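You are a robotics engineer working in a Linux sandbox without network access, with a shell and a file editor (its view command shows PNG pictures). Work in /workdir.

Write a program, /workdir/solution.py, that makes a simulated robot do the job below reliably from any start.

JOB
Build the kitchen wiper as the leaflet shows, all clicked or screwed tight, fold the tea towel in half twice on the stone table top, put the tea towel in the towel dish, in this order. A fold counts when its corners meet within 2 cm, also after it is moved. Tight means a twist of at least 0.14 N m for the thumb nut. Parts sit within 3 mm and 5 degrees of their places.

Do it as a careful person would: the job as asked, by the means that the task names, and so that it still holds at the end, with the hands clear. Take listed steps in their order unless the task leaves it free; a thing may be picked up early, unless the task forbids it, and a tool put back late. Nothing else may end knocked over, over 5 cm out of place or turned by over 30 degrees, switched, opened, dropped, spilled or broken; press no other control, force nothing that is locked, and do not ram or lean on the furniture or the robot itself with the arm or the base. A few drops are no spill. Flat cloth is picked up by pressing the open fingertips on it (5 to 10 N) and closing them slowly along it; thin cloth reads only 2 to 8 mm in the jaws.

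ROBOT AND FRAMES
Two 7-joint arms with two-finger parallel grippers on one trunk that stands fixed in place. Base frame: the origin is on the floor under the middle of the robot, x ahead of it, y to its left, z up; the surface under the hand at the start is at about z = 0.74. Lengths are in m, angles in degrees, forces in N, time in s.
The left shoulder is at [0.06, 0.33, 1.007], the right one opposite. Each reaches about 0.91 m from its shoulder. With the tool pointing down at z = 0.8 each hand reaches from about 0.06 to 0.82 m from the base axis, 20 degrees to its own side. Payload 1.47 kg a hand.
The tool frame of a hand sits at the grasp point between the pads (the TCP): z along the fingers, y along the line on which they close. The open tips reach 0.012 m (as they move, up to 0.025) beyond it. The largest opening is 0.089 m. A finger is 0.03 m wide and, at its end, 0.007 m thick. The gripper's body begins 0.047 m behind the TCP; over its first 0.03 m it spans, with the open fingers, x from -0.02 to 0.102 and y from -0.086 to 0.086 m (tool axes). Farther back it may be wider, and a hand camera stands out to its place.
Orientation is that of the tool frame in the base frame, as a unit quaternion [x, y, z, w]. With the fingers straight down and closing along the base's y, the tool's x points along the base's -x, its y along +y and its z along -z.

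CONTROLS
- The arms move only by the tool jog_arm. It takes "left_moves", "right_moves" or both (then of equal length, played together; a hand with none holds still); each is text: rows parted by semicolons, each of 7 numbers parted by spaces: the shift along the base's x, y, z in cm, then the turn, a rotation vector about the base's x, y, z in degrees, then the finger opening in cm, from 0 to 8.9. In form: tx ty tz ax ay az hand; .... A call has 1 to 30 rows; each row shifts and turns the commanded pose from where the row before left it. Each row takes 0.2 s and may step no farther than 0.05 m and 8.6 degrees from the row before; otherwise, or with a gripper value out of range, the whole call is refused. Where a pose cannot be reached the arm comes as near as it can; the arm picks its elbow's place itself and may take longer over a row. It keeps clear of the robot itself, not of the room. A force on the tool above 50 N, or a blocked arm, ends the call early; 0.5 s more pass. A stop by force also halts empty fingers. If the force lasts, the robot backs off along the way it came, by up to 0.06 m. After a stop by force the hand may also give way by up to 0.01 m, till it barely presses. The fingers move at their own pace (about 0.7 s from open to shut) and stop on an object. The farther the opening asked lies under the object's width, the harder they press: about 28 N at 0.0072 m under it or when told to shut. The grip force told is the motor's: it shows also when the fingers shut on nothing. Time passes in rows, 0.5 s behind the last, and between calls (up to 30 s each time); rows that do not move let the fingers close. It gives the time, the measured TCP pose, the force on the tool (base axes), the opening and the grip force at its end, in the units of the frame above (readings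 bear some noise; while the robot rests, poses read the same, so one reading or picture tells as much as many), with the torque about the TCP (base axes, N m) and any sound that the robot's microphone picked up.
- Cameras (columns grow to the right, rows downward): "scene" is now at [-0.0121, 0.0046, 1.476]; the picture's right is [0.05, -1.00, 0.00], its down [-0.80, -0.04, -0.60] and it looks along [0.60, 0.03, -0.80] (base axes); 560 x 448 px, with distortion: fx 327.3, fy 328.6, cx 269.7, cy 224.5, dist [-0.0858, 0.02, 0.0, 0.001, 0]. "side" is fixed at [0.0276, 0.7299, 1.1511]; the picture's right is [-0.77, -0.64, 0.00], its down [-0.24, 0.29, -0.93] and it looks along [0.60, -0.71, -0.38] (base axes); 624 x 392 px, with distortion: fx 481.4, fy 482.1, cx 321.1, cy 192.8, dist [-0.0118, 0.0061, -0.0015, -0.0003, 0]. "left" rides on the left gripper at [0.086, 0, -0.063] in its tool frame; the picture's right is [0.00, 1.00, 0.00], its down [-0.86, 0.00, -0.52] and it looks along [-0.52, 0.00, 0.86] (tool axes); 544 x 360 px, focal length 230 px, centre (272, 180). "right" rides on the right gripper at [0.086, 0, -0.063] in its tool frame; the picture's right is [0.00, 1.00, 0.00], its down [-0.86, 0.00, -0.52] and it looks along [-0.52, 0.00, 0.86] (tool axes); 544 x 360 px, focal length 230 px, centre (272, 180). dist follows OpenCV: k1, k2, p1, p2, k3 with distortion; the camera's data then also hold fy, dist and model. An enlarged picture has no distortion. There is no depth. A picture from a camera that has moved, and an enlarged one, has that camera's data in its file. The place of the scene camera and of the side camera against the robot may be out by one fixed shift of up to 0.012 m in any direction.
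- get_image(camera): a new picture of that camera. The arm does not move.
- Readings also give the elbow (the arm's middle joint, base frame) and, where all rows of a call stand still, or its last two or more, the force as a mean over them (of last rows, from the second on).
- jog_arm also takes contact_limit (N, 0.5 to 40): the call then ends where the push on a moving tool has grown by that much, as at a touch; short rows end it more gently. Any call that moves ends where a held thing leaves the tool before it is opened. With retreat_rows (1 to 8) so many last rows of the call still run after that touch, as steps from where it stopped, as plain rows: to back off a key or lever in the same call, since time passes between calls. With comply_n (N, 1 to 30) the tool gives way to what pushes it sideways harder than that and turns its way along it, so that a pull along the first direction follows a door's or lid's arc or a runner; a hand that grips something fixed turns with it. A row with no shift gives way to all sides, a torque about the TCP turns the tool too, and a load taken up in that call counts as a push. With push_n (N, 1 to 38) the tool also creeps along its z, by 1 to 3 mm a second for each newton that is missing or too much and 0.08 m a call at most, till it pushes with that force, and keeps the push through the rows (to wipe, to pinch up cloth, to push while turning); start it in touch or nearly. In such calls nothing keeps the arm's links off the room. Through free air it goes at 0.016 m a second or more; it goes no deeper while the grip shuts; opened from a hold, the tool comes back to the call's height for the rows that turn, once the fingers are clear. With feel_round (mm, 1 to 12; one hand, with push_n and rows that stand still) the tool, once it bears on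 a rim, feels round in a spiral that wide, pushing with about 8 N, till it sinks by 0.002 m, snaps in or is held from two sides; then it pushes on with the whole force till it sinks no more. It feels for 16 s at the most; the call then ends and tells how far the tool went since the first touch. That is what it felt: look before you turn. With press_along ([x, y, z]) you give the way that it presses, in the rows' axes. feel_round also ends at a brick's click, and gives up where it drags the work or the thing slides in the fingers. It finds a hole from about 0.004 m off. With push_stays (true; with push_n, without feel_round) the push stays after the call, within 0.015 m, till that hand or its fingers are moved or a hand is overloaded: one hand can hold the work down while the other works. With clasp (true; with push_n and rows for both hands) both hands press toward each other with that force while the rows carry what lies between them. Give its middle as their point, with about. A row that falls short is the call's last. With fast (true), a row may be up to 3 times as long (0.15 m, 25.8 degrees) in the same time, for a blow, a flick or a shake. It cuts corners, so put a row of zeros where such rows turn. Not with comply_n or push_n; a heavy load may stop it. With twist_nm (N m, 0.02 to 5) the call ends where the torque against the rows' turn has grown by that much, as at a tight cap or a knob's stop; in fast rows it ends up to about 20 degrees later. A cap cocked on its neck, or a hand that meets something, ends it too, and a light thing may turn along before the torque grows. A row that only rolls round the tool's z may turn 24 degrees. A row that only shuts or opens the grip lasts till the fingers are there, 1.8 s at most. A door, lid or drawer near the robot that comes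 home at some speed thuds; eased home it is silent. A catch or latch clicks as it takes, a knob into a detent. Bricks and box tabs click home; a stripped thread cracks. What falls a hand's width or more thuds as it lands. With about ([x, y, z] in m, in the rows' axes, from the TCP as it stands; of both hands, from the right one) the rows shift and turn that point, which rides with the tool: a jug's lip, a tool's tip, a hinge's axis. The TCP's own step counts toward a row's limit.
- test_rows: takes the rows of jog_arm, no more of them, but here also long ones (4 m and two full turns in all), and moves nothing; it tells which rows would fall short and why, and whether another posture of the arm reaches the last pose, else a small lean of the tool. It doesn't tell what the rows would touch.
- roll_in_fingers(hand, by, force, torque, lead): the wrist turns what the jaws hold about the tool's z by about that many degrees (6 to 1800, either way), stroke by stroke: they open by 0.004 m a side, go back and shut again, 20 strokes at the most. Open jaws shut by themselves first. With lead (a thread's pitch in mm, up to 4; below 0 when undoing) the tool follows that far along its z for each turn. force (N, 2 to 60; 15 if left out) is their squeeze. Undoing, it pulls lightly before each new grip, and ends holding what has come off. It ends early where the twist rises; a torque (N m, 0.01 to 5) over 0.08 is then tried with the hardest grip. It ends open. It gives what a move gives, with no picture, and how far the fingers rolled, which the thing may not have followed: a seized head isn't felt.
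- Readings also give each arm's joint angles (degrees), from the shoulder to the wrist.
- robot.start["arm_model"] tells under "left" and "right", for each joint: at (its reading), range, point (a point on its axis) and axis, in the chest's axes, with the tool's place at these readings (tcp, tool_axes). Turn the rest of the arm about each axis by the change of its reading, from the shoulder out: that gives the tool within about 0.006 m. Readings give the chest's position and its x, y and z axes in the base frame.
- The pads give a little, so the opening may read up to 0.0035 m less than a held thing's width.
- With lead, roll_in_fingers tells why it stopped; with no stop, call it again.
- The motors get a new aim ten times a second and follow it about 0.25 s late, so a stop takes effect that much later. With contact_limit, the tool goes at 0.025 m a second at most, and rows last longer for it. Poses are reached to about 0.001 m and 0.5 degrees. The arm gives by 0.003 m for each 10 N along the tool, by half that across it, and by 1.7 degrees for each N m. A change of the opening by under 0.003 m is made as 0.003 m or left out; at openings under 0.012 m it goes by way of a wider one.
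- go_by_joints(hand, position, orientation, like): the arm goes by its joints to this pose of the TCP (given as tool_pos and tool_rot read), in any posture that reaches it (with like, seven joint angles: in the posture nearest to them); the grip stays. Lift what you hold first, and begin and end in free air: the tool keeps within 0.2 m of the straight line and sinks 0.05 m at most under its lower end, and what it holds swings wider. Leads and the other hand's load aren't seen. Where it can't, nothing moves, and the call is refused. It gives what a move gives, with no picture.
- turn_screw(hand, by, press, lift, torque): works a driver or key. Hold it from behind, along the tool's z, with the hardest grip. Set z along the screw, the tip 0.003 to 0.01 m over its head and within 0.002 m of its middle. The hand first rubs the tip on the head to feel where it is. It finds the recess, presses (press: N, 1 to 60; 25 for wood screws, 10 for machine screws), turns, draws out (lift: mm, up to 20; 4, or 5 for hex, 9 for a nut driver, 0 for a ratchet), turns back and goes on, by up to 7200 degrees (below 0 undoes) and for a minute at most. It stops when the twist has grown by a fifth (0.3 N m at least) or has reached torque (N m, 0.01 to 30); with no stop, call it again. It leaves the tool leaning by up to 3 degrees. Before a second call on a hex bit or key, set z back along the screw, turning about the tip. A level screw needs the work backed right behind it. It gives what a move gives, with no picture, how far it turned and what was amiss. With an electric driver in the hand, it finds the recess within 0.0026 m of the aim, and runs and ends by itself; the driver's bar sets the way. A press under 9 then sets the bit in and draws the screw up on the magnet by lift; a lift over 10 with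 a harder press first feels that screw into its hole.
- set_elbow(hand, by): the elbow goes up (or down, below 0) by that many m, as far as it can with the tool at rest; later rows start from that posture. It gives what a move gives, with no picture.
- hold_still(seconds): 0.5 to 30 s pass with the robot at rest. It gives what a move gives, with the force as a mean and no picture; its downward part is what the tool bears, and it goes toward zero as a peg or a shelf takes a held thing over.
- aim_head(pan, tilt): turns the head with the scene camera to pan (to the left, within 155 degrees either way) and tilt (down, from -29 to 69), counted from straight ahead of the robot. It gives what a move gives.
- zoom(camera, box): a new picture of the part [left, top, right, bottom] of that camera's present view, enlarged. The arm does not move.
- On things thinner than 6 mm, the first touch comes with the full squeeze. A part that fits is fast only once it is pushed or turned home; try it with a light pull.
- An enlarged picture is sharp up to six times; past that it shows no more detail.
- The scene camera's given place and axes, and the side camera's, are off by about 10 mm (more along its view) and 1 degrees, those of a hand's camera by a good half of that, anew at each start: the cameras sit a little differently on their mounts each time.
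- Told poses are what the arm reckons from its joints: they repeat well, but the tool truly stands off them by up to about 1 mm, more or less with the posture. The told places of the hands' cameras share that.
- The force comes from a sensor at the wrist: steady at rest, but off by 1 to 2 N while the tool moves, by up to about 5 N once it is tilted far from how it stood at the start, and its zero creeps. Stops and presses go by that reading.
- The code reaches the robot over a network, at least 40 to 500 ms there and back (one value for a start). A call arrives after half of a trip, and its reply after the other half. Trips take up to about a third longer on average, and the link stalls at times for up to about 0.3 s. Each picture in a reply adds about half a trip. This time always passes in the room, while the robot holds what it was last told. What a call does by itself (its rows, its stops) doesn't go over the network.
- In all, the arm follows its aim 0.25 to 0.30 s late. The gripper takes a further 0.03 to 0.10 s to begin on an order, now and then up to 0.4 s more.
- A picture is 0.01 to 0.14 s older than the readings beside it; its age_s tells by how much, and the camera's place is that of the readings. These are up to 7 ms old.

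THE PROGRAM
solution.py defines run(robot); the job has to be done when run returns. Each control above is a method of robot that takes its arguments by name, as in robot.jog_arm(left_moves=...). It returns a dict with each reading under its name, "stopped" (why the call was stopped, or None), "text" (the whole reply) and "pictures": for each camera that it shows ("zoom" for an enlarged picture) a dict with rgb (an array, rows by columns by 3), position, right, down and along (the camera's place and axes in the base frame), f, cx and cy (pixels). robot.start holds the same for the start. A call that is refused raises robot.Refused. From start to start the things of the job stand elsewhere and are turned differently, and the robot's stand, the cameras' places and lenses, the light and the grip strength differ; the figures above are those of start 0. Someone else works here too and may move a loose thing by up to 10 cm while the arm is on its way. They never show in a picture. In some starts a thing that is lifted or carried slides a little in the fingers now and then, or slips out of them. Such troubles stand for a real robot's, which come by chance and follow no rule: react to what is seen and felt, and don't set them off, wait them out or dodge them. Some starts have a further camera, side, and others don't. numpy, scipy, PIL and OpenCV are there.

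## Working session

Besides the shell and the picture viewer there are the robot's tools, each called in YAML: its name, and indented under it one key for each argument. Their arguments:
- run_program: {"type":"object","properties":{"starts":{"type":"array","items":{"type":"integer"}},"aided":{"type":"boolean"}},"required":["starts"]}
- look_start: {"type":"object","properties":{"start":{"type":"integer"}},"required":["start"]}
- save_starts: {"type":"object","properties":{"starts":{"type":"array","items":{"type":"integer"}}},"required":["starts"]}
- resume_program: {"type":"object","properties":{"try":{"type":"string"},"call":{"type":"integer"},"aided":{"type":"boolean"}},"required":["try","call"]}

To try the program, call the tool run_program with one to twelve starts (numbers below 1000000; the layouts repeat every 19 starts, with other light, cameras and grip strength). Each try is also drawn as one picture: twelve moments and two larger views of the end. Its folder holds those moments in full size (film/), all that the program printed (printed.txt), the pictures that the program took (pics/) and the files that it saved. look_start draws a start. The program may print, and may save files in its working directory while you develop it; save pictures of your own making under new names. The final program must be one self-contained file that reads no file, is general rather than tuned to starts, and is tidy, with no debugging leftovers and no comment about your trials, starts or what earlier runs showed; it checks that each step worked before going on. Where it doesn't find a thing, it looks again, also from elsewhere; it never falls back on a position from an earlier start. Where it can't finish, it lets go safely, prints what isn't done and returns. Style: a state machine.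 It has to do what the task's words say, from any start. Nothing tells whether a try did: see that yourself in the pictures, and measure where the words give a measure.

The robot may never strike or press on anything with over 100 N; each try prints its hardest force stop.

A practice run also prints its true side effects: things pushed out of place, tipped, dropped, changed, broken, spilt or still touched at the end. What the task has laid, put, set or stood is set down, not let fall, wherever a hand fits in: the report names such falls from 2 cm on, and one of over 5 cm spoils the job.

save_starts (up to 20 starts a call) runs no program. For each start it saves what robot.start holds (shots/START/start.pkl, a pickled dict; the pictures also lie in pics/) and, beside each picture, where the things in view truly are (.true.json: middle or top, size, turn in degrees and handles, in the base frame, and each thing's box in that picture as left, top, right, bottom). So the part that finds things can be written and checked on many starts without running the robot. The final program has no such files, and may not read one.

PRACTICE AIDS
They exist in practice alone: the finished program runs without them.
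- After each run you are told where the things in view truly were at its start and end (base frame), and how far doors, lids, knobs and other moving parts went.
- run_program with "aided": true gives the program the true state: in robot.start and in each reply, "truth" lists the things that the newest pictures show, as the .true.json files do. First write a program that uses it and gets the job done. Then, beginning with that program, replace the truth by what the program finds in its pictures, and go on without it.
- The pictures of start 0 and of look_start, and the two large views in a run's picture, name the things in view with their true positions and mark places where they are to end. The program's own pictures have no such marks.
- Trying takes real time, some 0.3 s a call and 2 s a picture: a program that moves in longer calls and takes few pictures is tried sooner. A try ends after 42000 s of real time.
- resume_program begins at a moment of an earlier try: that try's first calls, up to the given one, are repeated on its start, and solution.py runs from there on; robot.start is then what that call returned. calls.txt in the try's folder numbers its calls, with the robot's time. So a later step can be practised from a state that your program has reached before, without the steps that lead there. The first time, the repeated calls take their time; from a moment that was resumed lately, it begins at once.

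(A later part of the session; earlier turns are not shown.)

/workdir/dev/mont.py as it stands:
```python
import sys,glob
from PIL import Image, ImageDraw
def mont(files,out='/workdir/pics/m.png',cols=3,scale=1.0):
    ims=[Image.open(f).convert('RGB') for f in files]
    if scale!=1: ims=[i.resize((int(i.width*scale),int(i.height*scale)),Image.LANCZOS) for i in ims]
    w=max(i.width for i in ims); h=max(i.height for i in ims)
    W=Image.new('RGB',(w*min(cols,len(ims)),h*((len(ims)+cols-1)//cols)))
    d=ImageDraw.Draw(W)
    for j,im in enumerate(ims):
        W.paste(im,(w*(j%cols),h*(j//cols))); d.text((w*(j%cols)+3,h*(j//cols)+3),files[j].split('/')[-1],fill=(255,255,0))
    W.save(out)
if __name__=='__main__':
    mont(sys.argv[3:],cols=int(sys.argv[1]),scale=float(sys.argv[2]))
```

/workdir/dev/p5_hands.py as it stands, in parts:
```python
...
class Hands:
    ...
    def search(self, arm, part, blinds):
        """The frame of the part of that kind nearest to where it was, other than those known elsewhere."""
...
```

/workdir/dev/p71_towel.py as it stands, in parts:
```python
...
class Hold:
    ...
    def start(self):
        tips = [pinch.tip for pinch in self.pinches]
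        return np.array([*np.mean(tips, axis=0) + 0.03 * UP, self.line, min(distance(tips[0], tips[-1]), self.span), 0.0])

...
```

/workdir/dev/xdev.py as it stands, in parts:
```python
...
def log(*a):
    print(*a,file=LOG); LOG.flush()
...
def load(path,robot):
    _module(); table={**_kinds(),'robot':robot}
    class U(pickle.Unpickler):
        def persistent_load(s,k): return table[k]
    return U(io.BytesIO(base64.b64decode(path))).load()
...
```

View /workdir/pics/m.png

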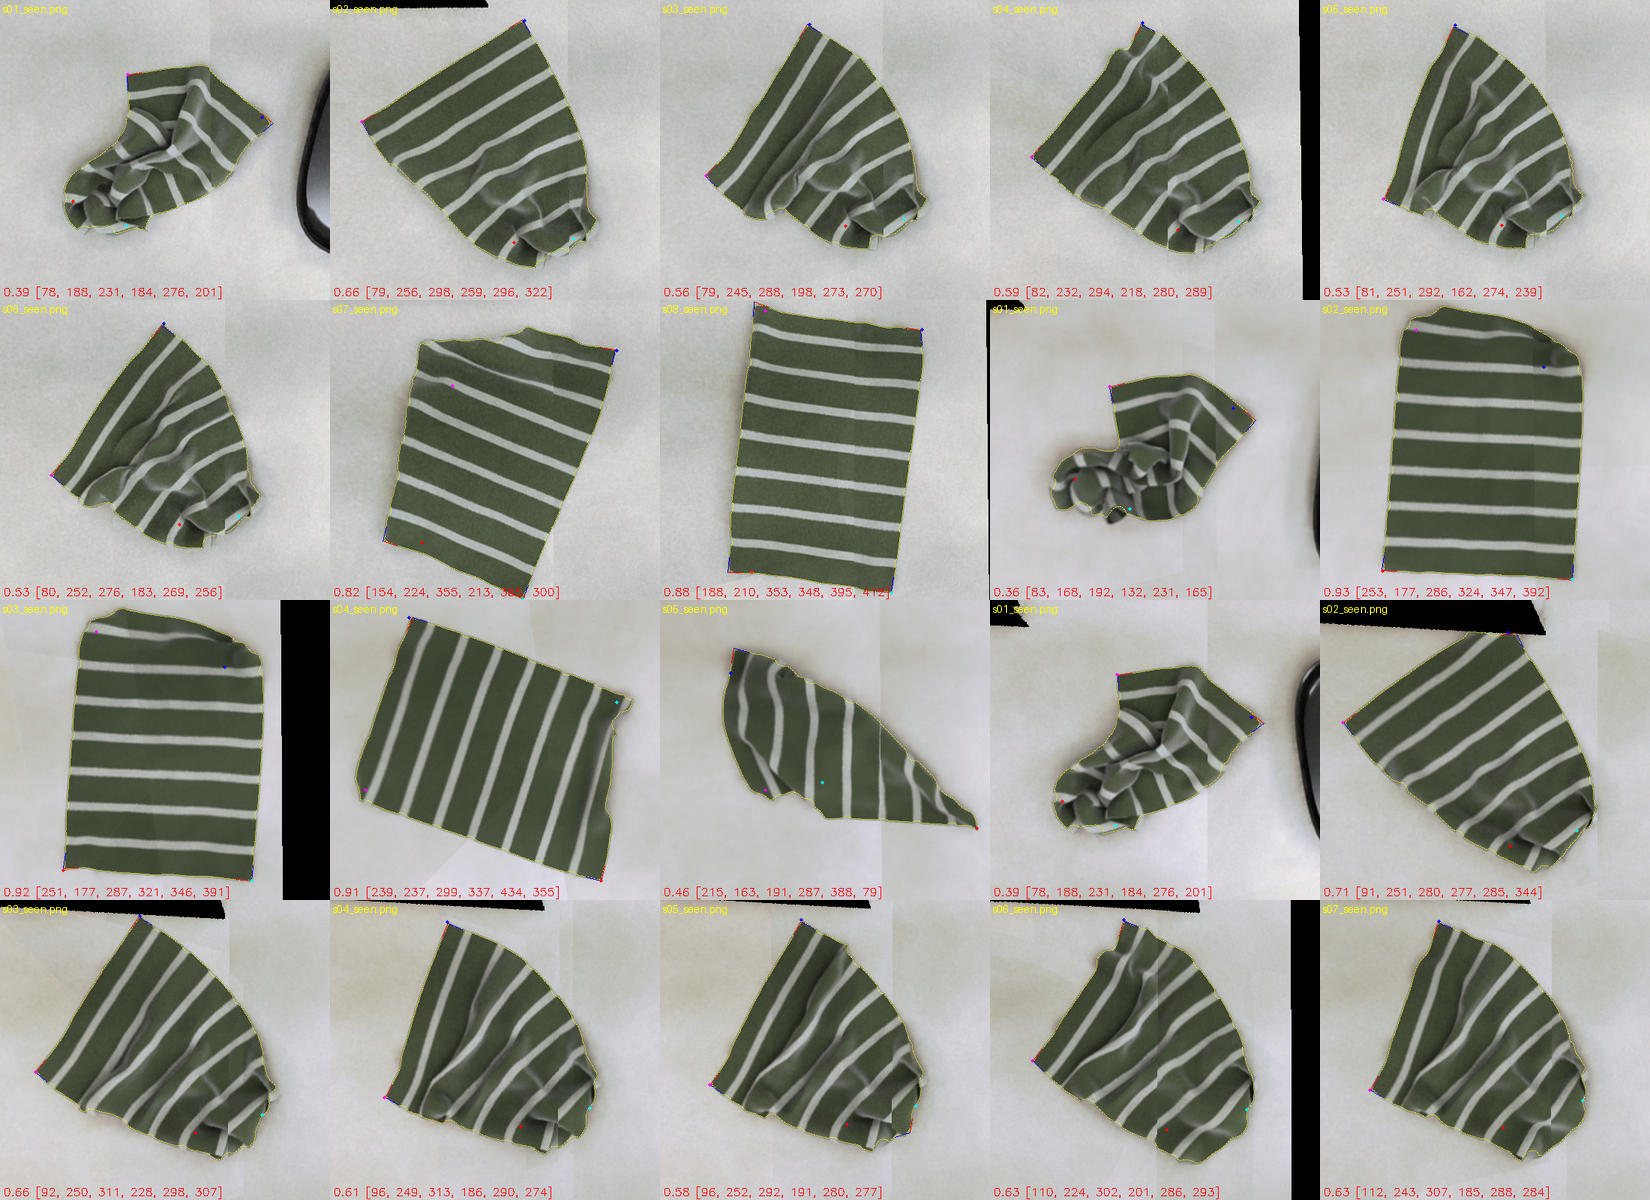

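```bash
cd /workdir/runs; for s in 0 1 2 3 4 7 8 13 14 15 17 18; do echo -n "$s: $(tail -1 063_start$s/calls.txt | cut -c1-40) | "; stat -c %y 063_start$s/ck0039.pkl 063_start$s/log.txt 2>/dev/null| cut -c12-19 | tr '\n' ' '; echo; done
cat > /tmp/pf.py <<'E'
import re,glob,math
for d in sorted(glob.glob('/workdir/runs/063_start*')):
    L=open(d+'/log.txt').read().split('\n'); st=''
    for i,l in enumerate(L):
        if l.startswith('STATE'): st=l.split()[1]
        if l.startswith('RESULT'): op=re.search(r'open (\S+?)/',l).group(1); ed=re.search(r'edges (\d)',l).group(1)
        if l.startswith('  uneven') and not any(x.startswith('  uneven') for x in L[i+1:i+4]):
            nxt=[x for x in L[i+1:i+9]]
            k=next(j for j,x in enumerate(nxt) if re.search(r'jog_ . [6-9] |jog_ . 1\d ',x))
            m=re.search(r'jog_ (.) \d+ \S.*?\[(.*?)\] y(\S+) l(\S+) F \[(.*?)\].* g (\S+)',nxt[k]); m2=re.search(r' g (\S+)',nxt[k+1])
            p=[float(v) for v in m.group(2).split()]; sh=(0.06,0.33 if m.group(1)=='l' else -0.33)
            az=math.degrees(math.atan2(p[1]-sh[1],p[0]-sh[0]))
            fail=any('did not pinch' in x for x in nxt)
            if ed!='0' and st=='spread_towel' or st=='fold_lengthwise': print(d[-7:],st[:6],op,m.group(1),'r%.2f'%math.hypot(p[0]-sh[0],p[1]-sh[1]),'roll%4.0f'%((float(m.group(3))-az)%360),'lean',m.group(4),'un',l.split()[1],'dz',l.split()[-1][:4],'g',m.group(6),m2.group(1),'FAIL'*fail)
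E
python3 /tmp/pf.py
```

```text
0: 733 1231.4 s zoom | 14:30:19 15:21:19 
1: 1613 2903.3 s zoom | 14:30:42 16:28:42 
2: 1508 2258.6 s zoom | 14:30:13 16:05:21 
3: 1696 2866.7 s zoom | 14:30:35 17:02:20 
4: 1717 3191.7 s zoom | 14:31:06 17:15:47 
7: 1050 1587.8 s zoom | 14:31:14 15:39:18 
8: 940 1512.2 s zoom | 14:30:39 15:42:23 
13: 1624 2711.8 s zoom | 14:30:56 16:50:32 
14: 1137 1553.9 s zoom | 14:31:12 15:36:58 
15: 689 1103.7 s zoom | 14:31:03 15:18:41 
17: 860 1336.8 s jog_arm | 14:31:12 15:21:38 
18: 772 1273.2 s zoom | 14:30:44 15:33:46 
_start0 spread 0.56 r r0.71 roll  89 lean 0.2 un 0.0 dz 0.56 g 0.0019 0.0019 
_start0 spread 0.56 l r0.62 roll 144 lean 0.5 un 0.2 dz 0.62 g 0.0019 0.0019 
_start0 fold_l 0.98 r r0.72 roll 148 lean 7.3 un -0.27 dz -0.0 g 0.0022 0.0022 
_start0 fold_l 0.98 l r0.47 roll 214 lean 0.3 un 0.06 dz 0.76 g 0.0022 0.0022 
_start1 spread 0.50 l r0.67 roll 236 lean 0.6 un 0.09 dz 0.35 g 0.002 0.002 
_start1 spread 0.50 r r0.52 roll 173 lean 0.9 un 0.25 dz 0.81 g 0.0028 0.0028 
_start1 spread 0.66 l r0.45 roll 125 lean 0.4 un -0.12 dz 1.49 g 0.0036 0.0024 
_start1 spread 0.66 r r0.50 roll  56 lean 0.3 un 0.24 dz 1.64 g 0.0048 0.0044 
_start1 spread 0.70 r r0.69 roll 124 lean 0.3 un 0.38 dz 0.78 g 0.0024 0.0024 
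_start1 spread 0.70 l r0.45 roll 195 lean 0.4 un -0.35 dz 0.60 g 0.0024 0.0024 
_start1 spread 0.97 r r0.68 roll 255 lean 0.1 un -0.02 dz 0.64 g 0.0044 0.0024 
_start1 spread 0.97 l r0.65 roll  98 lean 0.5 un 0.37 dz 1.38 g 0.0024 0.0024 
_start1 spread 0.99 r r0.69 roll 261 lean 0.3 un -0.27 dz ] g 0.0024 0.0024 
_start1 spread 0.99 l r0.66 roll 102 lean 0.7 un 0.28 dz 1.52 g 0.0024 0.0024 
_start1 spread 0.99 r r0.70 roll 263 lean 0.3 un -0.31 dz 0.57 g 0.0024 0.0024 
_start1 spread 0.99 l r0.66 roll 106 lean 0.5 un 0.36 dz 1.71 g 0.0024 0.0024 
_start1 spread 0.99 r r0.70 roll 264 lean 0.1 un -0.29 dz 0.77 g 0.0024 0.0024 
_start1 spread 0.99 l r0.66 roll 121 lean 0.9 un -0.08 dz 1.65 g 0.0044 0.0024 
start13 spread 0.42 r r0.46 roll 204 lean 0.5 un 0.16 dz 1.86 g 0.0027 0.0024 
start13 spread 0.42 l r0.57 roll 119 lean 0.7 un 0.2 dz 0.93 g 0.0052 0.0032 
start13 spread 0.49 r r0.68 roll 123 lean 1.7 un -0.16 dz 1.21 g 0.0064 0.002 
start13 spread 0.49 l r0.56 roll 180 lean 0.4 un 0.38 dz ] g 0.0068 0.0024 
start13 spread 0.76 l r0.52 roll 276 lean 0.5 un -0.41 dz 0.78 g 0.0024 0.0024 
start13 spread 0.76 r r0.47 roll 245 lean 0.3 un -0.02 dz 1.21 g 0.0024 0.0024 
start13 spread 0.97 r r0.71 roll  80 lean 0.2 un -0.28 dz 1.08 g 0.0 0.0 FAIL
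start13 spread 0.98 l r0.70 roll 209 lean 0.2 un -0.22 dz 0.64 g 0.0024 0.0024 
start13 spread 0.98 r r0.52 roll 138 lean 0.5 un 0.07 dz 0.86 g 0.0024 0.0024 
start13 spread 0.89 l r0.44 roll 138 lean 0.5 un 0.02 dz 0.43 g 0.002 0.002 
start13 spread 0.89 r r0.50 roll  83 lean 0.4 un -0.09 dz 0.96 g 0.0024 0.0024 
start13 spread 0.82 r r0.72 roll  72 lean 6.7 un -0.4 dz 0.77 g 0.002 0.0016 
start13 spread 0.82 l r0.71 roll 113 lean 0.5 un -0.46 dz ] g 0.0024 0.0024 
start14 spread 0.36 r r0.73 roll 124 lean 6.9 un -0.22 dz 0.36 g 0.002 0.002 
start14 spread 0.36 l r0.57 roll 201 lean 0.3 un 0.43 dz -0.1 g 0.0064 0.002 
start15 spread 0.56 r r0.69 roll  85 lean 0.4 un 0.19 dz 0.96 g 0.0023 0.0023 
start15 spread 0.56 l r0.59 roll 145 lean 0.7 un 0.32 dz 0.94 g 0.0032 0.0023 
start15 fold_l 0.99 r r0.71 roll 147 lean 7.3 un -0.44 dz 0.18 g 0.0023 0.0023 
start15 fold_l 0.99 l r0.45 roll 214 lean 0.1 un -0.05 dz 0.91 g 0.0023 0.0023 
start17 spread 0.46 r r0.74 roll 123 lean 14.3 un -0.35 dz -0.7 g 0.0024 0.0024 
start17 spread 0.46 l r0.58 roll 176 lean 0.2 un 0.39 dz 0.52 g 0.0024 0.0024 
start17 spread 0.98 r r0.71 roll 250 lean 0.3 un -0.39 dz -0.3 g 0.002 0.002 
start17 spread 0.98 l r0.73 roll 284 lean 13.9 un 0.3 dz -0.8 g 0.0 0.0 FAIL
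start17 spread 0.91 l r0.52 roll 281 lean 0.9 un -0.06 dz 0.49 g 0.002 0.002 
start17 spread 0.91 r r0.46 roll 219 lean 0.4 un -0.18 dz 0.79 g 0.0024 0.0024 
start18 spread 0.37 l r0.47 roll 119 lean 0.4 un 0.34 dz 1.56 g 0.0029 0.0029 
start18 spread 0.37 r r0.51 roll 105 lean 0.4 un -0.19 dz 0.51 g 0.005 0.0043 
start18 spread 0.66 l r0.63 roll 216 lean 0.3 un -0.01 dz 1.80 g 0.0025 0.0025 
start18 spread 0.66 r r0.42 roll 150 lean 0.5 un 0.2 dz 0.71 g 0.0025 0.0025 
start18 fold_l 0.99 r r0.70 roll 152 lean 0.5 un 0.4 dz 0.70 g 0.0025 0.0025 
start18 fold_l 0.99 l r0.45 roll 227 lean 0.4 un 0.12 dz 1.64 g 0.0025 0.0025 
_start2 spread 0.56 r r0.74 roll 126 lean 14.1 un 0.4 dz 0.32 g 0.002 0.002 
_start2 spread 0.56 l r0.56 roll 162 lean 1.8 un -0.15 dz 0.67 g 0.0 0.0 FAIL
_start2 spread 0.53 r r0.72 roll 119 lean 7.3 un 0.44 dz 1.03 g 0.0023 0.0023 
_start2 spread 0.53 l r0.57 roll 169 lean 0.4 un 0.1 dz 0.60 g 0.002 0.002 
_start2 spread 0.82 l r0.51 roll 200 lean 0.1 un -0.09 dz ] g 0.0023 0.0023 
_start2 spread 0.82 r r0.71 roll 149 lean 0.2 un -0.03 dz 1.56 g 0.0052 0.0023 
_start2 fold_l 0.87 l r0.73 roll 208 lean 7.1 un 0.11 dz ] g 0.002 0.002 
_start2 fold_l 0.87 r r0.44 roll 142 lean 0.5 un 0.26 dz 1.03 g 0.0023 0.0023 
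_start2 spread 0.49 l r0.47 roll 271 lean 0.7 un 0.0 dz 1.76 g 0.0043 0.0023 
_start2 spread 0.49 r r0.47 roll 247 lean 0.4 un 0.28 dz 2.34 g 0.0067 0.0067 
_start3 spread 0.36 r r0.55 roll  39 lean 0.2 un -0.33 dz 1.96 g 0.0025 0.0025 
_start3 spread 0.36 l r0.71 roll 321 lean 0.4 un -0.33 dz 0.63 g 0.0025 0.0025 
_start3 spread 0.93 l r0.41 roll 121 lean 0.6 un -0.13 dz 0.58 g 0.0 0.0 FAIL
_start3 spread 0.92 l r0.42 roll 122 lean 0.4 un 0.28 dz 0.90 g 0.0025 0.0025 
_start3 spread 0.92 r r0.40 roll  52 lean 0.5 un 0.23 dz 0.98 g 0.0071 0.0025 
_start3 spread 0.34 l r0.50 roll  93 lean 1.1 un -0.1 dz 1.15 g 0.0025 0.0025 
_start3 spread 0.34 r r0.54 roll 146 lean 1.5 un -0.34 dz ] g 0.0084 0.0077 
_start3 spread 0.36 l r0.46 roll 123 lean 1.6 un 0.2 dz 1.15 g 0.0019 0.0019 
_start3 spread 0.36 r r0.51 roll  86 lean 0.2 un 0.35 dz 1.22 g 0.0025 0.0025 
_start3 spread 0.49 l r0.47 roll  78 lean 0.7 un -0.21 dz 1.08 g 0.0127 0.0127 
_start3 spread 0.49 r r0.47 roll 104 lean 0.3 un -0.09 dz 1.58 g 0.0028 0.0028 
_start4 spread 0.39 l r0.49 roll 236 lean 1.0 un 0.25 dz 0.94 g 0.0059 0.0023 
_start4 spread 0.39 r r0.47 roll 255 lean 0.8 un -0.13 dz 1.03 g 0.0051 0.002 
_start4 spread 0.53 r r0.45 roll 206 lean 2.1 un 0.39 dz 1.28 g 0.009 0.0055 
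_start4 spread 0.53 l r0.63 roll 256 lean 0.3 un -0.32 dz 1.94 g 0.0047 0.0023 
_start4 spread 0.60 l r0.53 roll 282 lean 0.7 un -0.29 dz 0.96 g 0.0031 0.0023 
_start4 spread 0.60 r r0.50 roll 242 lean 0.2 un -0.2 dz 1.38 g 0.0023 0.0023 
_start4 spread 0.98 r r0.72 roll  80 lean 6.8 un 0.42 dz 1.17 g 0.0055 0.002 
_start4 spread 0.98 l r0.69 roll 110 lean 0.5 un 0.31 dz 1.32 g 0.0086 0.0 FAIL
_start4 spread 0.77 r r0.72 roll 101 lean 13.6 un 0.21 dz 0.61 g 0.0023 0.0023 
_start4 spread 0.77 l r0.59 roll 145 lean 0.5 un -0.16 dz 1.06 g 0.0016 0.0016 
_start4 spread 0.44 l r0.54 roll 260 lean 0.7 un -0.39 dz 1.11 g 0.0023 0.0023 
_start4 spread 0.44 r r0.48 roll 201 lean 1.2 un 0.23 dz 0.97 g 0.0051 0.0047 
_start4 spread 0.61 r r0.69 roll 132 lean 0.6 un -0.39 dz 1.66 g 0.0039 0.0027 
_start4 spread 0.61 l r0.53 roll 182 lean 0.5 un 0.42 dz ] g 0.0051 0.0023 
_start7 spread 0.58 r r0.72 roll 129 lean 14.1 un 0.34 dz 0.02 g 0.0021 0.0021 
_start7 spread 0.58 l r0.56 roll 177 lean 2.3 un 0.42 dz 1.15 g 0.0 0.0 FAIL
_start7 spread 0.63 r r0.73 roll 138 lean 7.3 un 0.19 dz -0.2 g 0.0024 0.0024 
_start7 spread 0.63 l r0.56 roll 182 lean 2.3 un 0.1 dz 0.97 g 0.0 0.0 FAIL
_start7 spread 0.67 r r0.74 roll 138 lean 14.0 un -0.02 dz -0.6 g 0.0024 0.0024 
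_start7 spread 0.67 l r0.56 roll 171 lean 1.6 un 0.3 dz ] g 0.0 0.0 FAIL
_start7 spread 0.77 r r0.62 roll 246 lean 0.5 un -0.21 dz 0.88 g 0.0024 0.0024 
_start7 spread 0.77 l r0.69 roll 103 lean 0.3 un -0.35 dz ] g 0.0024 0.0024 
_start7 fold_l 0.98 r r0.51 roll 254 lean 0.3 un -0.24 dz 0.89 g 0.0024 0.0024 
_start7 fold_l 0.98 l r0.50 roll 115 lean 0.5 un 0.38 dz 1.13 g 0.0024 0.0024 
_start8 spread 0.44 r r0.72 roll 107 lean 7.2 un 0.25 dz 0.07 g 0.0019 0.0019 
_start8 spread 0.44 l r0.57 roll 156 lean 1.3 un -0.01 dz 0.62 g 0.0053 0.0019 
_start8 spread 0.83 l r0.54 roll 194 lean 0.3 un 0.24 dz 0.67 g 0.0024 0.0024 
_start8 spread 0.83 r r0.73 roll 165 lean 7.3 un -0.01 dz ] g 0.0043 0.0024 
_start8 spread 0.98 r r0.66 roll 247 lean 0.3 un -0.18 dz 0.98 g 0.0019 0.0019 
_start8 spread 0.98 l r0.63 roll 285 lean 0.5 un -0.1 dz 0.58 g 0.0017 0.0017 
_start8 spread 0.99 l r0.44 roll 300 lean 0.1 un -0.4 dz 0.77 g 0.0 0.0 FAIL
_start8 spread 0.99 l r0.44 roll 303 lean 0.3 un -0.38 dz 0.61 g 0.0041 0.0019 
_start8 spread 0.99 r r0.44 roll 242 lean 0.4 un 0.39 dz 0.83 g 0.0024 0.0024 
_start8 fold_l 0.99 r r0.57 roll  95 lean 0.5 un 0.45 dz 0.99 g 0.0024 0.0024 
_start8 fold_l 0.99 l r0.46 roll 139 lean 0.5 un -0.2 dz ] g 0.0024 0.0024 
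```

```bash
cd /workdir/dev; python3 mont.py 6 0.65 $(ls ../runs/063_start4/s*_seen.png | head -12) $(ls ../runs/063_start8/s*_seen.png | head -6)  $(ls ../runs/063_start14/s*_seen.png | head -3) $(ls ../runs/063_start14/s*_seen.png | sed -n 8,10p) $(ls ../runs/063_start17/s*_seen.png | sed -n 2,7p)
```

```text
(no output)
```

View /workdir/pics/m.png

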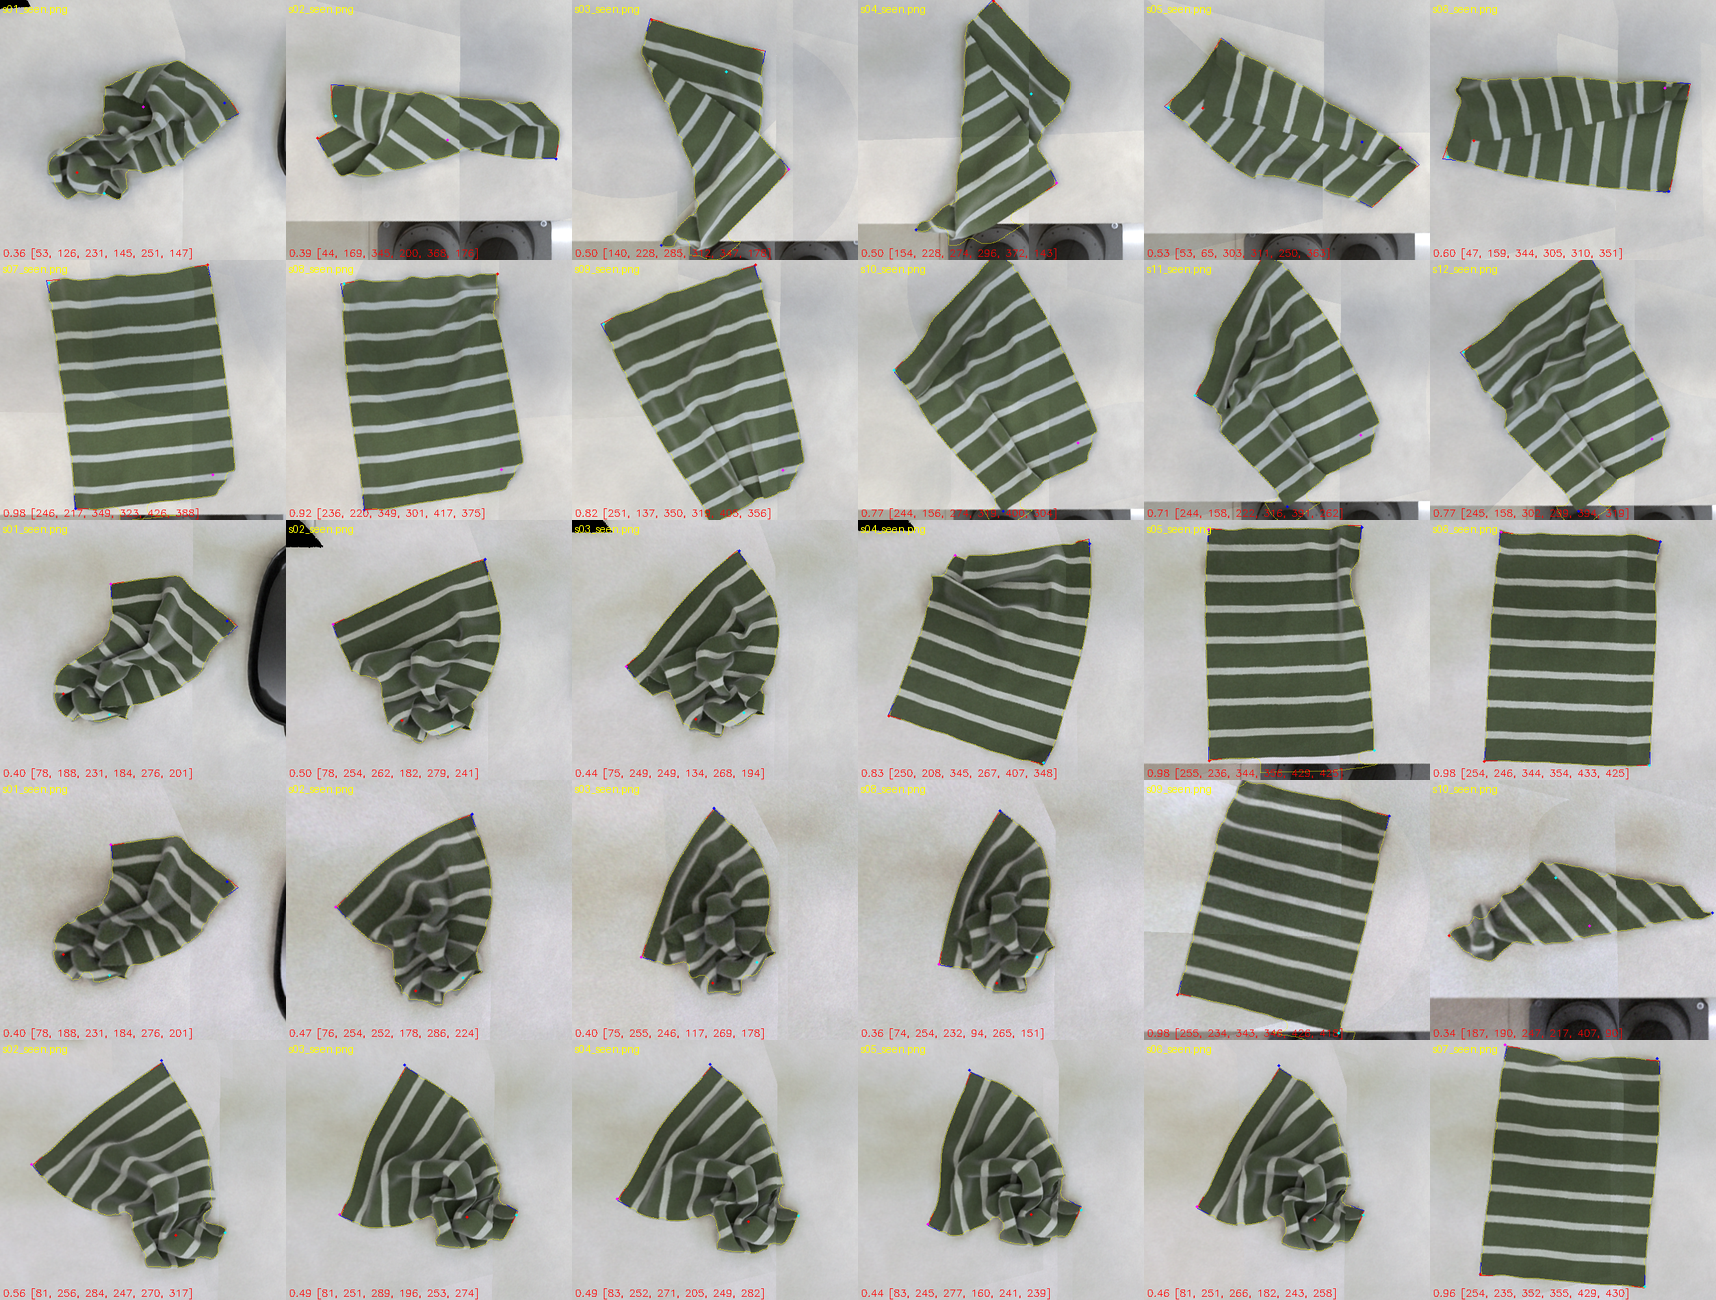

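```bash
cd /workdir/runs; n=$(grep -n "did not pinch" 063_start14/log.txt | tail -1 | cut -d: -f1); sed -n "$((n-14)),$((n+16))p" 063_start14/log.txt | grep -v zoom | cut -c1-210; echo; n=$(grep -n "did not get away" 063_start17/log.txt | sed -n 1p | cut -d: -f1); sed -n "$((n-5)),$((n+1))p" 063_start17/log.txt | grep -v zoom | cut -c1-420; echo;  n=$(grep -n "did not get away" 063_start17/log.txt | sed -n 2p | cut -d: -f1); sed -n "$((n-9)),$((n+12))p" 063_start17/log.txt | grep -v zoom | cut -c1-420; ls 063_start14 | grep -v -e '^ck' -e '^look' -e '^s[0-9]'
```

```text
877 t1340.9 jog_ l 24  [0.4344 0.4974 0.8118] y-89.8 l0.2 F [0.5 0.9 0.4] Tz 0.0 g 0.0347 0.1 
  hover 0.032
879 t1341.8 jog_ l 1  [0.4339 0.4967 0.7813] y-89.8 l0.2 F [0.3 0.9 0.2] Tz 0.0 g 0.0347 0.0 
880 t1342.8 jog_ l 2  [0.4339 0.4967 0.7813] y-89.8 l0.2 F [0.4 0.6 0.2] Tz 0.0 g 0.0347 0.0 
881 t1344.6 jog_ l 5 {'contact_limit': 3} [0.4344 0.497  0.7639] y-89.8 l0.0 F [0.3 0.9 1.1] Tz 0.0 g 0.0347 0.2 stopped in row 5 (left hand): TOUCH
882 t1345.8 jog_ l 3 {'push_n': 8} [0.4347 0.497  0.7639] y-89.8 l0.0 F [-0.9 -0.9  8.8] Tz 0.03 g 0.0353 1.7 
  uneven -0.82 [ 0.3655 -0.0831 -1.2556]
883 t1346.6 jog_ l 1 {'push_n': 8} [0.4356 0.4972 0.7637] y-90.0 l0.2 F [ 0.3 -0.9  6.2] Tz 0.0 g 0.0347 0.1 
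884 t1347.6 jog_ l 2 {'push_n': 8} [0.4356 0.4972 0.7637] y-90.0 l0.2 F [ 0.3 -1.1  8.3] Tz 0.01 g 0.0347 0.2 
  uneven -0.22 [ 1.1971  0.1169 -1.5248]
885 t1351.4 jog_ l 7 {'push_n': 8} [0.436  0.4972 0.7636] y-89.7 l0.3 F [1.4 0.  8. ] Tz 0.01 g 0.0 20.9 
886 t1352.2 jog_ l 1  [0.4335 0.4973 0.7654] y-89.7 l0.3 F [0.3 1.  0. ] Tz 0.0 g 0.0 21.0 
887 t1353.0 jog_ l 1  [0.4359 0.4968 0.7701] y-89.7 l0.3 F [0.3 0.8 0.2] Tz 0.0 g 0.0 20.7 
SETBACK the left hand did not pinch up the towel
CHECKPOINT 887 recover
STATE recover 12 
888 t1354.0 jog_ l 2  [0.4355 0.4964 0.8308] y-89.7 l0.3 F [0.4 0.8 0.3] Tz -0.01 g 0.0 21.1 
   wiper [0.512 0.535 0.74 ] -60.0 0.0 []
CHECKPOINT 888 find_dish
STATE find_dish 12 
889 t1360.0 jog_ l 27  [0.3611 0.4201 1.0493] y99.8 l0.4 F [0.6 0.6 0.1] Tz 0.0 g 0.0 20.5 
890 t1362.3 jog_ r 8  [ 0.6155 -0.5274  1.06  ] y90.2 l0.2 F [-0.2 -0.4  0. ] Tz -0.01 g 0.0885 0.0 
894 t1364.4 jog_ r 6  [ 0.615  -0.3474  1.0599] y90.0 l0.1 F [-0.1 -0.3 -0.1] Tz -0.01 g 0.0885 0.1 
dish [(array([ 0.6157, -0.4082,  0.74  ]), 174, 0.83), (array([ 0.6157, -0.4082,  0.74  ]), 174, 0.82)]

   wiper [0.69  0.385 0.74 ] 0.0 0.0 []
CHECKPOINT 694 find_dish
STATE find_dish 12 
695 t1093.5 jog_ l 30  [0.7517 0.1045 0.8802] y-93.5 l14.1 F [ 0.1 -0.4 -1.2] Tz -0.01 g 0.0 22.8 left hand out of reach, approached as far as the arm can: row 2 (row 2: the arm is stretched; short by 0.021 m and 0.0 degrees)
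696 t1094.4 jog_ l 1  [0.7517 0.1049 0.8797] y-93.5 l14.2 F [ 0.1 -0.5 -0.8] Tz -0.01 g 0.0 23.1 
SETBACK the left hand did not get away from the table
CHECKPOINT 696 recover

  hover 0.02
848 t1321.8 jog_ r 1  [ 0.6823 -0.1153  0.7842] y-161.0 l14.9 F [-0.5  0.4  0.5] Tz -0.04 g 0.0 21.8 
849 t1323.6 jog_ r 5 {'contact_limit': 2} [ 0.6825 -0.1155  0.769 ] y-161.0 l14.9 F [-0.2  0.3  1.7] Tz -0.04 g 0.0 23.0 stopped in row 5 (right hand): TOUCH
850 t1324.6 jog_ r 2 {'push_n': 4} [ 0.6827 -0.1154  0.7688] y-161.0 l15.1 F [-0.7  0.   4.2] Tz -0.04 g 0.0 22.0 
851 t1328.7 jog_ r 17 {'push_n': 4} [0.6817 0.0502 0.7693] y-160.8 l14.9 F [0.3 0.3 2.8] Tz -0.03 g 0.0 22.6 
852 t1329.8 jog_ r 1  [0.682  0.0494 0.8079] y-160.8 l15.1 F [-0.2  0.3  0.7] Tz -0.04 g 0.0 22.4 
CHECKPOINT 852 look_at_towel
STATE look_at_towel 12 
853 t1330.7 jog_ r 20  [0.6835 0.0474 0.8286] y-161.6 l14.9 F [-0.1  0.2  0. ] Tz -0.02 g 0.0 22.4 right hand out of reach, approached as far as the arm can: row 1 (row 1: joint 1 at its end (1 is at the shoulder); short by 0.01 m and 0.0 degrees)
SETBACK the right hand did not get away from the table
CHECKPOINT 853 recover
STATE recover 12 
854 t1331.5 jog_ r 1  [0.6833 0.0476 0.8303] y-161.4 l14.9 F [-0.3  0.3  0.6] Tz -0.03 g 0.0 22.3 
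   wiper [0.69  0.385 0.74 ] 0.0 0.0 []
CHECKPOINT 854 find_dish
STATE find_dish 12 
855 t1332.5 jog_ r 19  [0.6836 0.0466 0.8453] y-161.4 l14.9 F [-0.1  0.6  0.6] Tz -0.05 g 0.0 22.3 right hand out of reach, approached as far as the arm can: row 1 (row 1: joint 1 at its end (1 is at the shoulder); short by 0.02 m and 0.0 degrees)
SETBACK the right hand did not get away from the table
CHECKPOINT 855 recover
STATE recover 12 
   wiper [0.69  0.385 0.74 ] 0.0 0.0 []
CHECKPOINT 855 find_dish
calls.txt
film.png
log.txt
printed.txt
solution.py
```

```bash
cd /workdir/runs; n=$(grep -n "lost the towel" 063_start14/log.txt | tail -1 | cut -d: -f1); sed -n "$((n-12)),$((n+40))p" 063_start14/log.txt | grep -v zoom | cut -c1-210; cd ../dev; python3 mont.py 4 0.9 $(ls ../runs/063_start14/s*_seen.png | sed -n '9p;13,15p'); python3 - <<'E'
import pickle,numpy as np
np.set_printoptions(precision=3,suppress=True)
s=pickle.load(open('/workdir/shots/17/start.pkl','rb'))
for k in ('left','right'):
    for a,b in s['arm_model'][k].items(): print(k,a,np.array(b).tolist())
E
```

```text
  uneven -1.04 [0.3037 0.3687 0.7112]
810 t1270.0 jog_ l 1 {'push_n': 8} [0.4858 0.0837 0.766 ] y120.4 l0.9 F [0.3 0.3 7.6] Tz 0.0 g 0.0347 0.7 
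811 t1271.0 jog_ l 2 {'push_n': 8} [0.4859 0.0837 0.766 ] y120.4 l1.0 F [-0.2  0.3  8. ] Tz 0.01 g 0.0347 0.9 
  uneven -0.84 [0.2835 0.4881 0.4029]
812 t1271.8 jog_ l 1 {'push_n': 8} [0.4856 0.0834 0.766 ] y120.4 l1.4 F [0.2 0.8 8. ] Tz 0.01 g 0.0347 0.9 
813 t1272.8 jog_ l 2 {'push_n': 8} [0.4857 0.0836 0.766 ] y120.3 l1.4 F [-0.8  0.8  8. ] Tz 0.0 g 0.0347 0.4 
  uneven -0.26 [0.2576 0.3993 0.2002]
814 t1279.8 jog_ l 7 {'push_n': 8} [0.4864 0.0841 0.7665] y120.3 l1.5 F [0.6 1.6 7.5] Tz 0.01 g 0.0053 3.0 
815 t1281.2 jog_ l 1  [0.4843 0.0842 0.7678] y120.3 l1.5 F [0.2 1.4 0.5] Tz 0.0 g 0.0011 27.8 
816 t1282.0 jog_ l 1  [0.4862 0.0841 0.7725] y120.3 l1.5 F [0.2 1.2 0.3] Tz -0.01 g 0.0011 27.9 
817 t1288.6 jog_ l 30  [ 0.5062 -0.2413  1.1811] y91.9 l31.5 F [-0.5  1.4  0.1] Tz -0.02 g 0.0008 28.5 
818 t1289.4 jog_ l 1  [ 0.5067 -0.253   1.1925] y90.5 l35.6 F [-0.8  1.5 -0.3] Tz -0.01 g 0.0008 28.4 
SETBACK the left hand lost the towel
CHECKPOINT 818 recover
STATE recover 12 
   wiper [0.512 0.535 0.74 ] -60.0 0.0 []
CHECKPOINT 818 find_dish
STATE find_dish 12 
819 t1293.6 jog_ l 18  [0.359  0.4204 1.0511] y100.3 l0.2 F [0.1 1.1 0.1] Tz 0.0 g 0.0008 28.2 
820 t1295.8 jog_ r 8  [ 0.6157 -0.528   1.0597] y90.2 l0.1 F [-0.1 -0.2  0. ] Tz -0.02 g 0.0885 0.1 
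824 t1297.9 jog_ r 6  [ 0.6155 -0.3476  1.0597] y89.8 l0.2 F [-0.5 -0.4 -0.1] Tz -0.02 g 0.0885 0.0 
dish [(array([ 0.6155, -0.4078,  0.74  ]), 174, 0.79), (array([ 0.6155, -0.4078,  0.74  ]), 174, 0.79)]
CHECKPOINT 827 look_at_towel
STATE look_at_towel 12 
828 t1300.7 jog_ r 8  [ 0.5136 -0.1248  1.0598] y89.8 l0.2 F [-0.5 -0.5 -0.3] Tz -0.02 g 0.0885 0.1 
832 t1302.8 jog_ r 6  [0.5133 0.0558 1.0599] y90.3 l0.2 F [-0.2 -0.1 -0.2] Tz -0.02 g 0.0885 0.1 
836 t1305.5 jog_ r 7  [ 0.5922 -0.1197  1.0598] y90.3 l0.2 F [-0.4 -0.3 -0.2] Tz -0.01 g 0.0885 0.0 
840 t1307.6 jog_ r 6  [0.5436 0.0255 1.0599] y89.9 l9.8 F [-0.2 -0.3  0. ] Tz -0.02 g 0.0885 0.1 
844 t1310.6 jog_ r 8  [0.349  0.1963 1.0597] y111.2 l7.6 F [-0.1 -0.4 -0.1] Tz -0.02 g 0.0885 0.0 
848 t1312.7 jog_ r 6  [0.2917 0.2242 1.0602] y117.3 l30.0 F [-0.1 -0.4 -0.3] Tz -0.04 g 0.0885 0.1 
left at [-52.97, -15.19, 8.22, 122.89, 2.28, 72.17, 134.29]
left range [[-175.0, 175.0], [-116.0, 118.0], [-175.0, 175.0], [-3.0, 181.0], [-175.0, 175.0], [-95.0, 178.0], [-175.0, 175.0]]
left point [[0.06, 0.33, 0.0], [0.06, 0.33, 0.0], [0.0138, 0.2687, 0.2828], [0.0499, 0.3042, 0.2964], [0.2963, 0.5525, 0.2652], [0.2963, 0.5525, 0.2652], [0.3494, 0.6069, 0.1682]]
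left axis [[0.0, 0.0, -1.0], [-0.7983, 0.6022, 0.0], [0.1578, 0.2092, -0.9651], [-0.7071, 0.7062, 0.0375], [-0.6645, -0.6816, 0.3063], [-0.7161, 0.698, -0.0005], [-0.0003, 0.0003, 1.0]]
left slides [False, False, False, False, False, False, False]
left tcp [0.3494, 0.6069, 0.0184]
left tool_axes [[-1.0, -0.0005, -0.0003], [-0.0005, 1.0, -0.0003], [0.0003, -0.0003, -1.0]]
right at [-70.87, 30.59, 100.15, 112.57, -31.0, 75.7, -140.61]
right range [[-175.0, 175.0], [-116.0, 118.0], [-175.0, 175.0], [-3.0, 181.0], [-175.0, 175.0], [-95.0, 178.0], [-175.0, 175.0]]
right point [[0.06, -0.33, 0.0], [0.06, -0.33, 0.0], [0.1089, -0.4709, 0.2522], [0.1551, -0.4464, 0.2569], [0.4497, -0.2564, 0.2364], [0.4497, -0.2564, 0.2364], [0.5083, -0.2081, 0.1394]]
right axis [[0.0, 0.0, 1.0], [0.9448, 0.3277, 0.0], [0.1667, -0.4808, 0.8609], [-0.4442, 0.7429, 0.5009], [0.7489, 0.6147, -0.2476], [-0.634, 0.7733, 0.0022], [-0.0018, 0.0013, -1.0]]
right slides [False, False, False, False, False, False, False]
right tcp [0.508, -0.2079, -0.0104]
right tool_axes [[-1.0, 0.0007, 0.0018], [0.0008, 1.0, 0.0013], [-0.0018, 0.0013, -1.0]]
```

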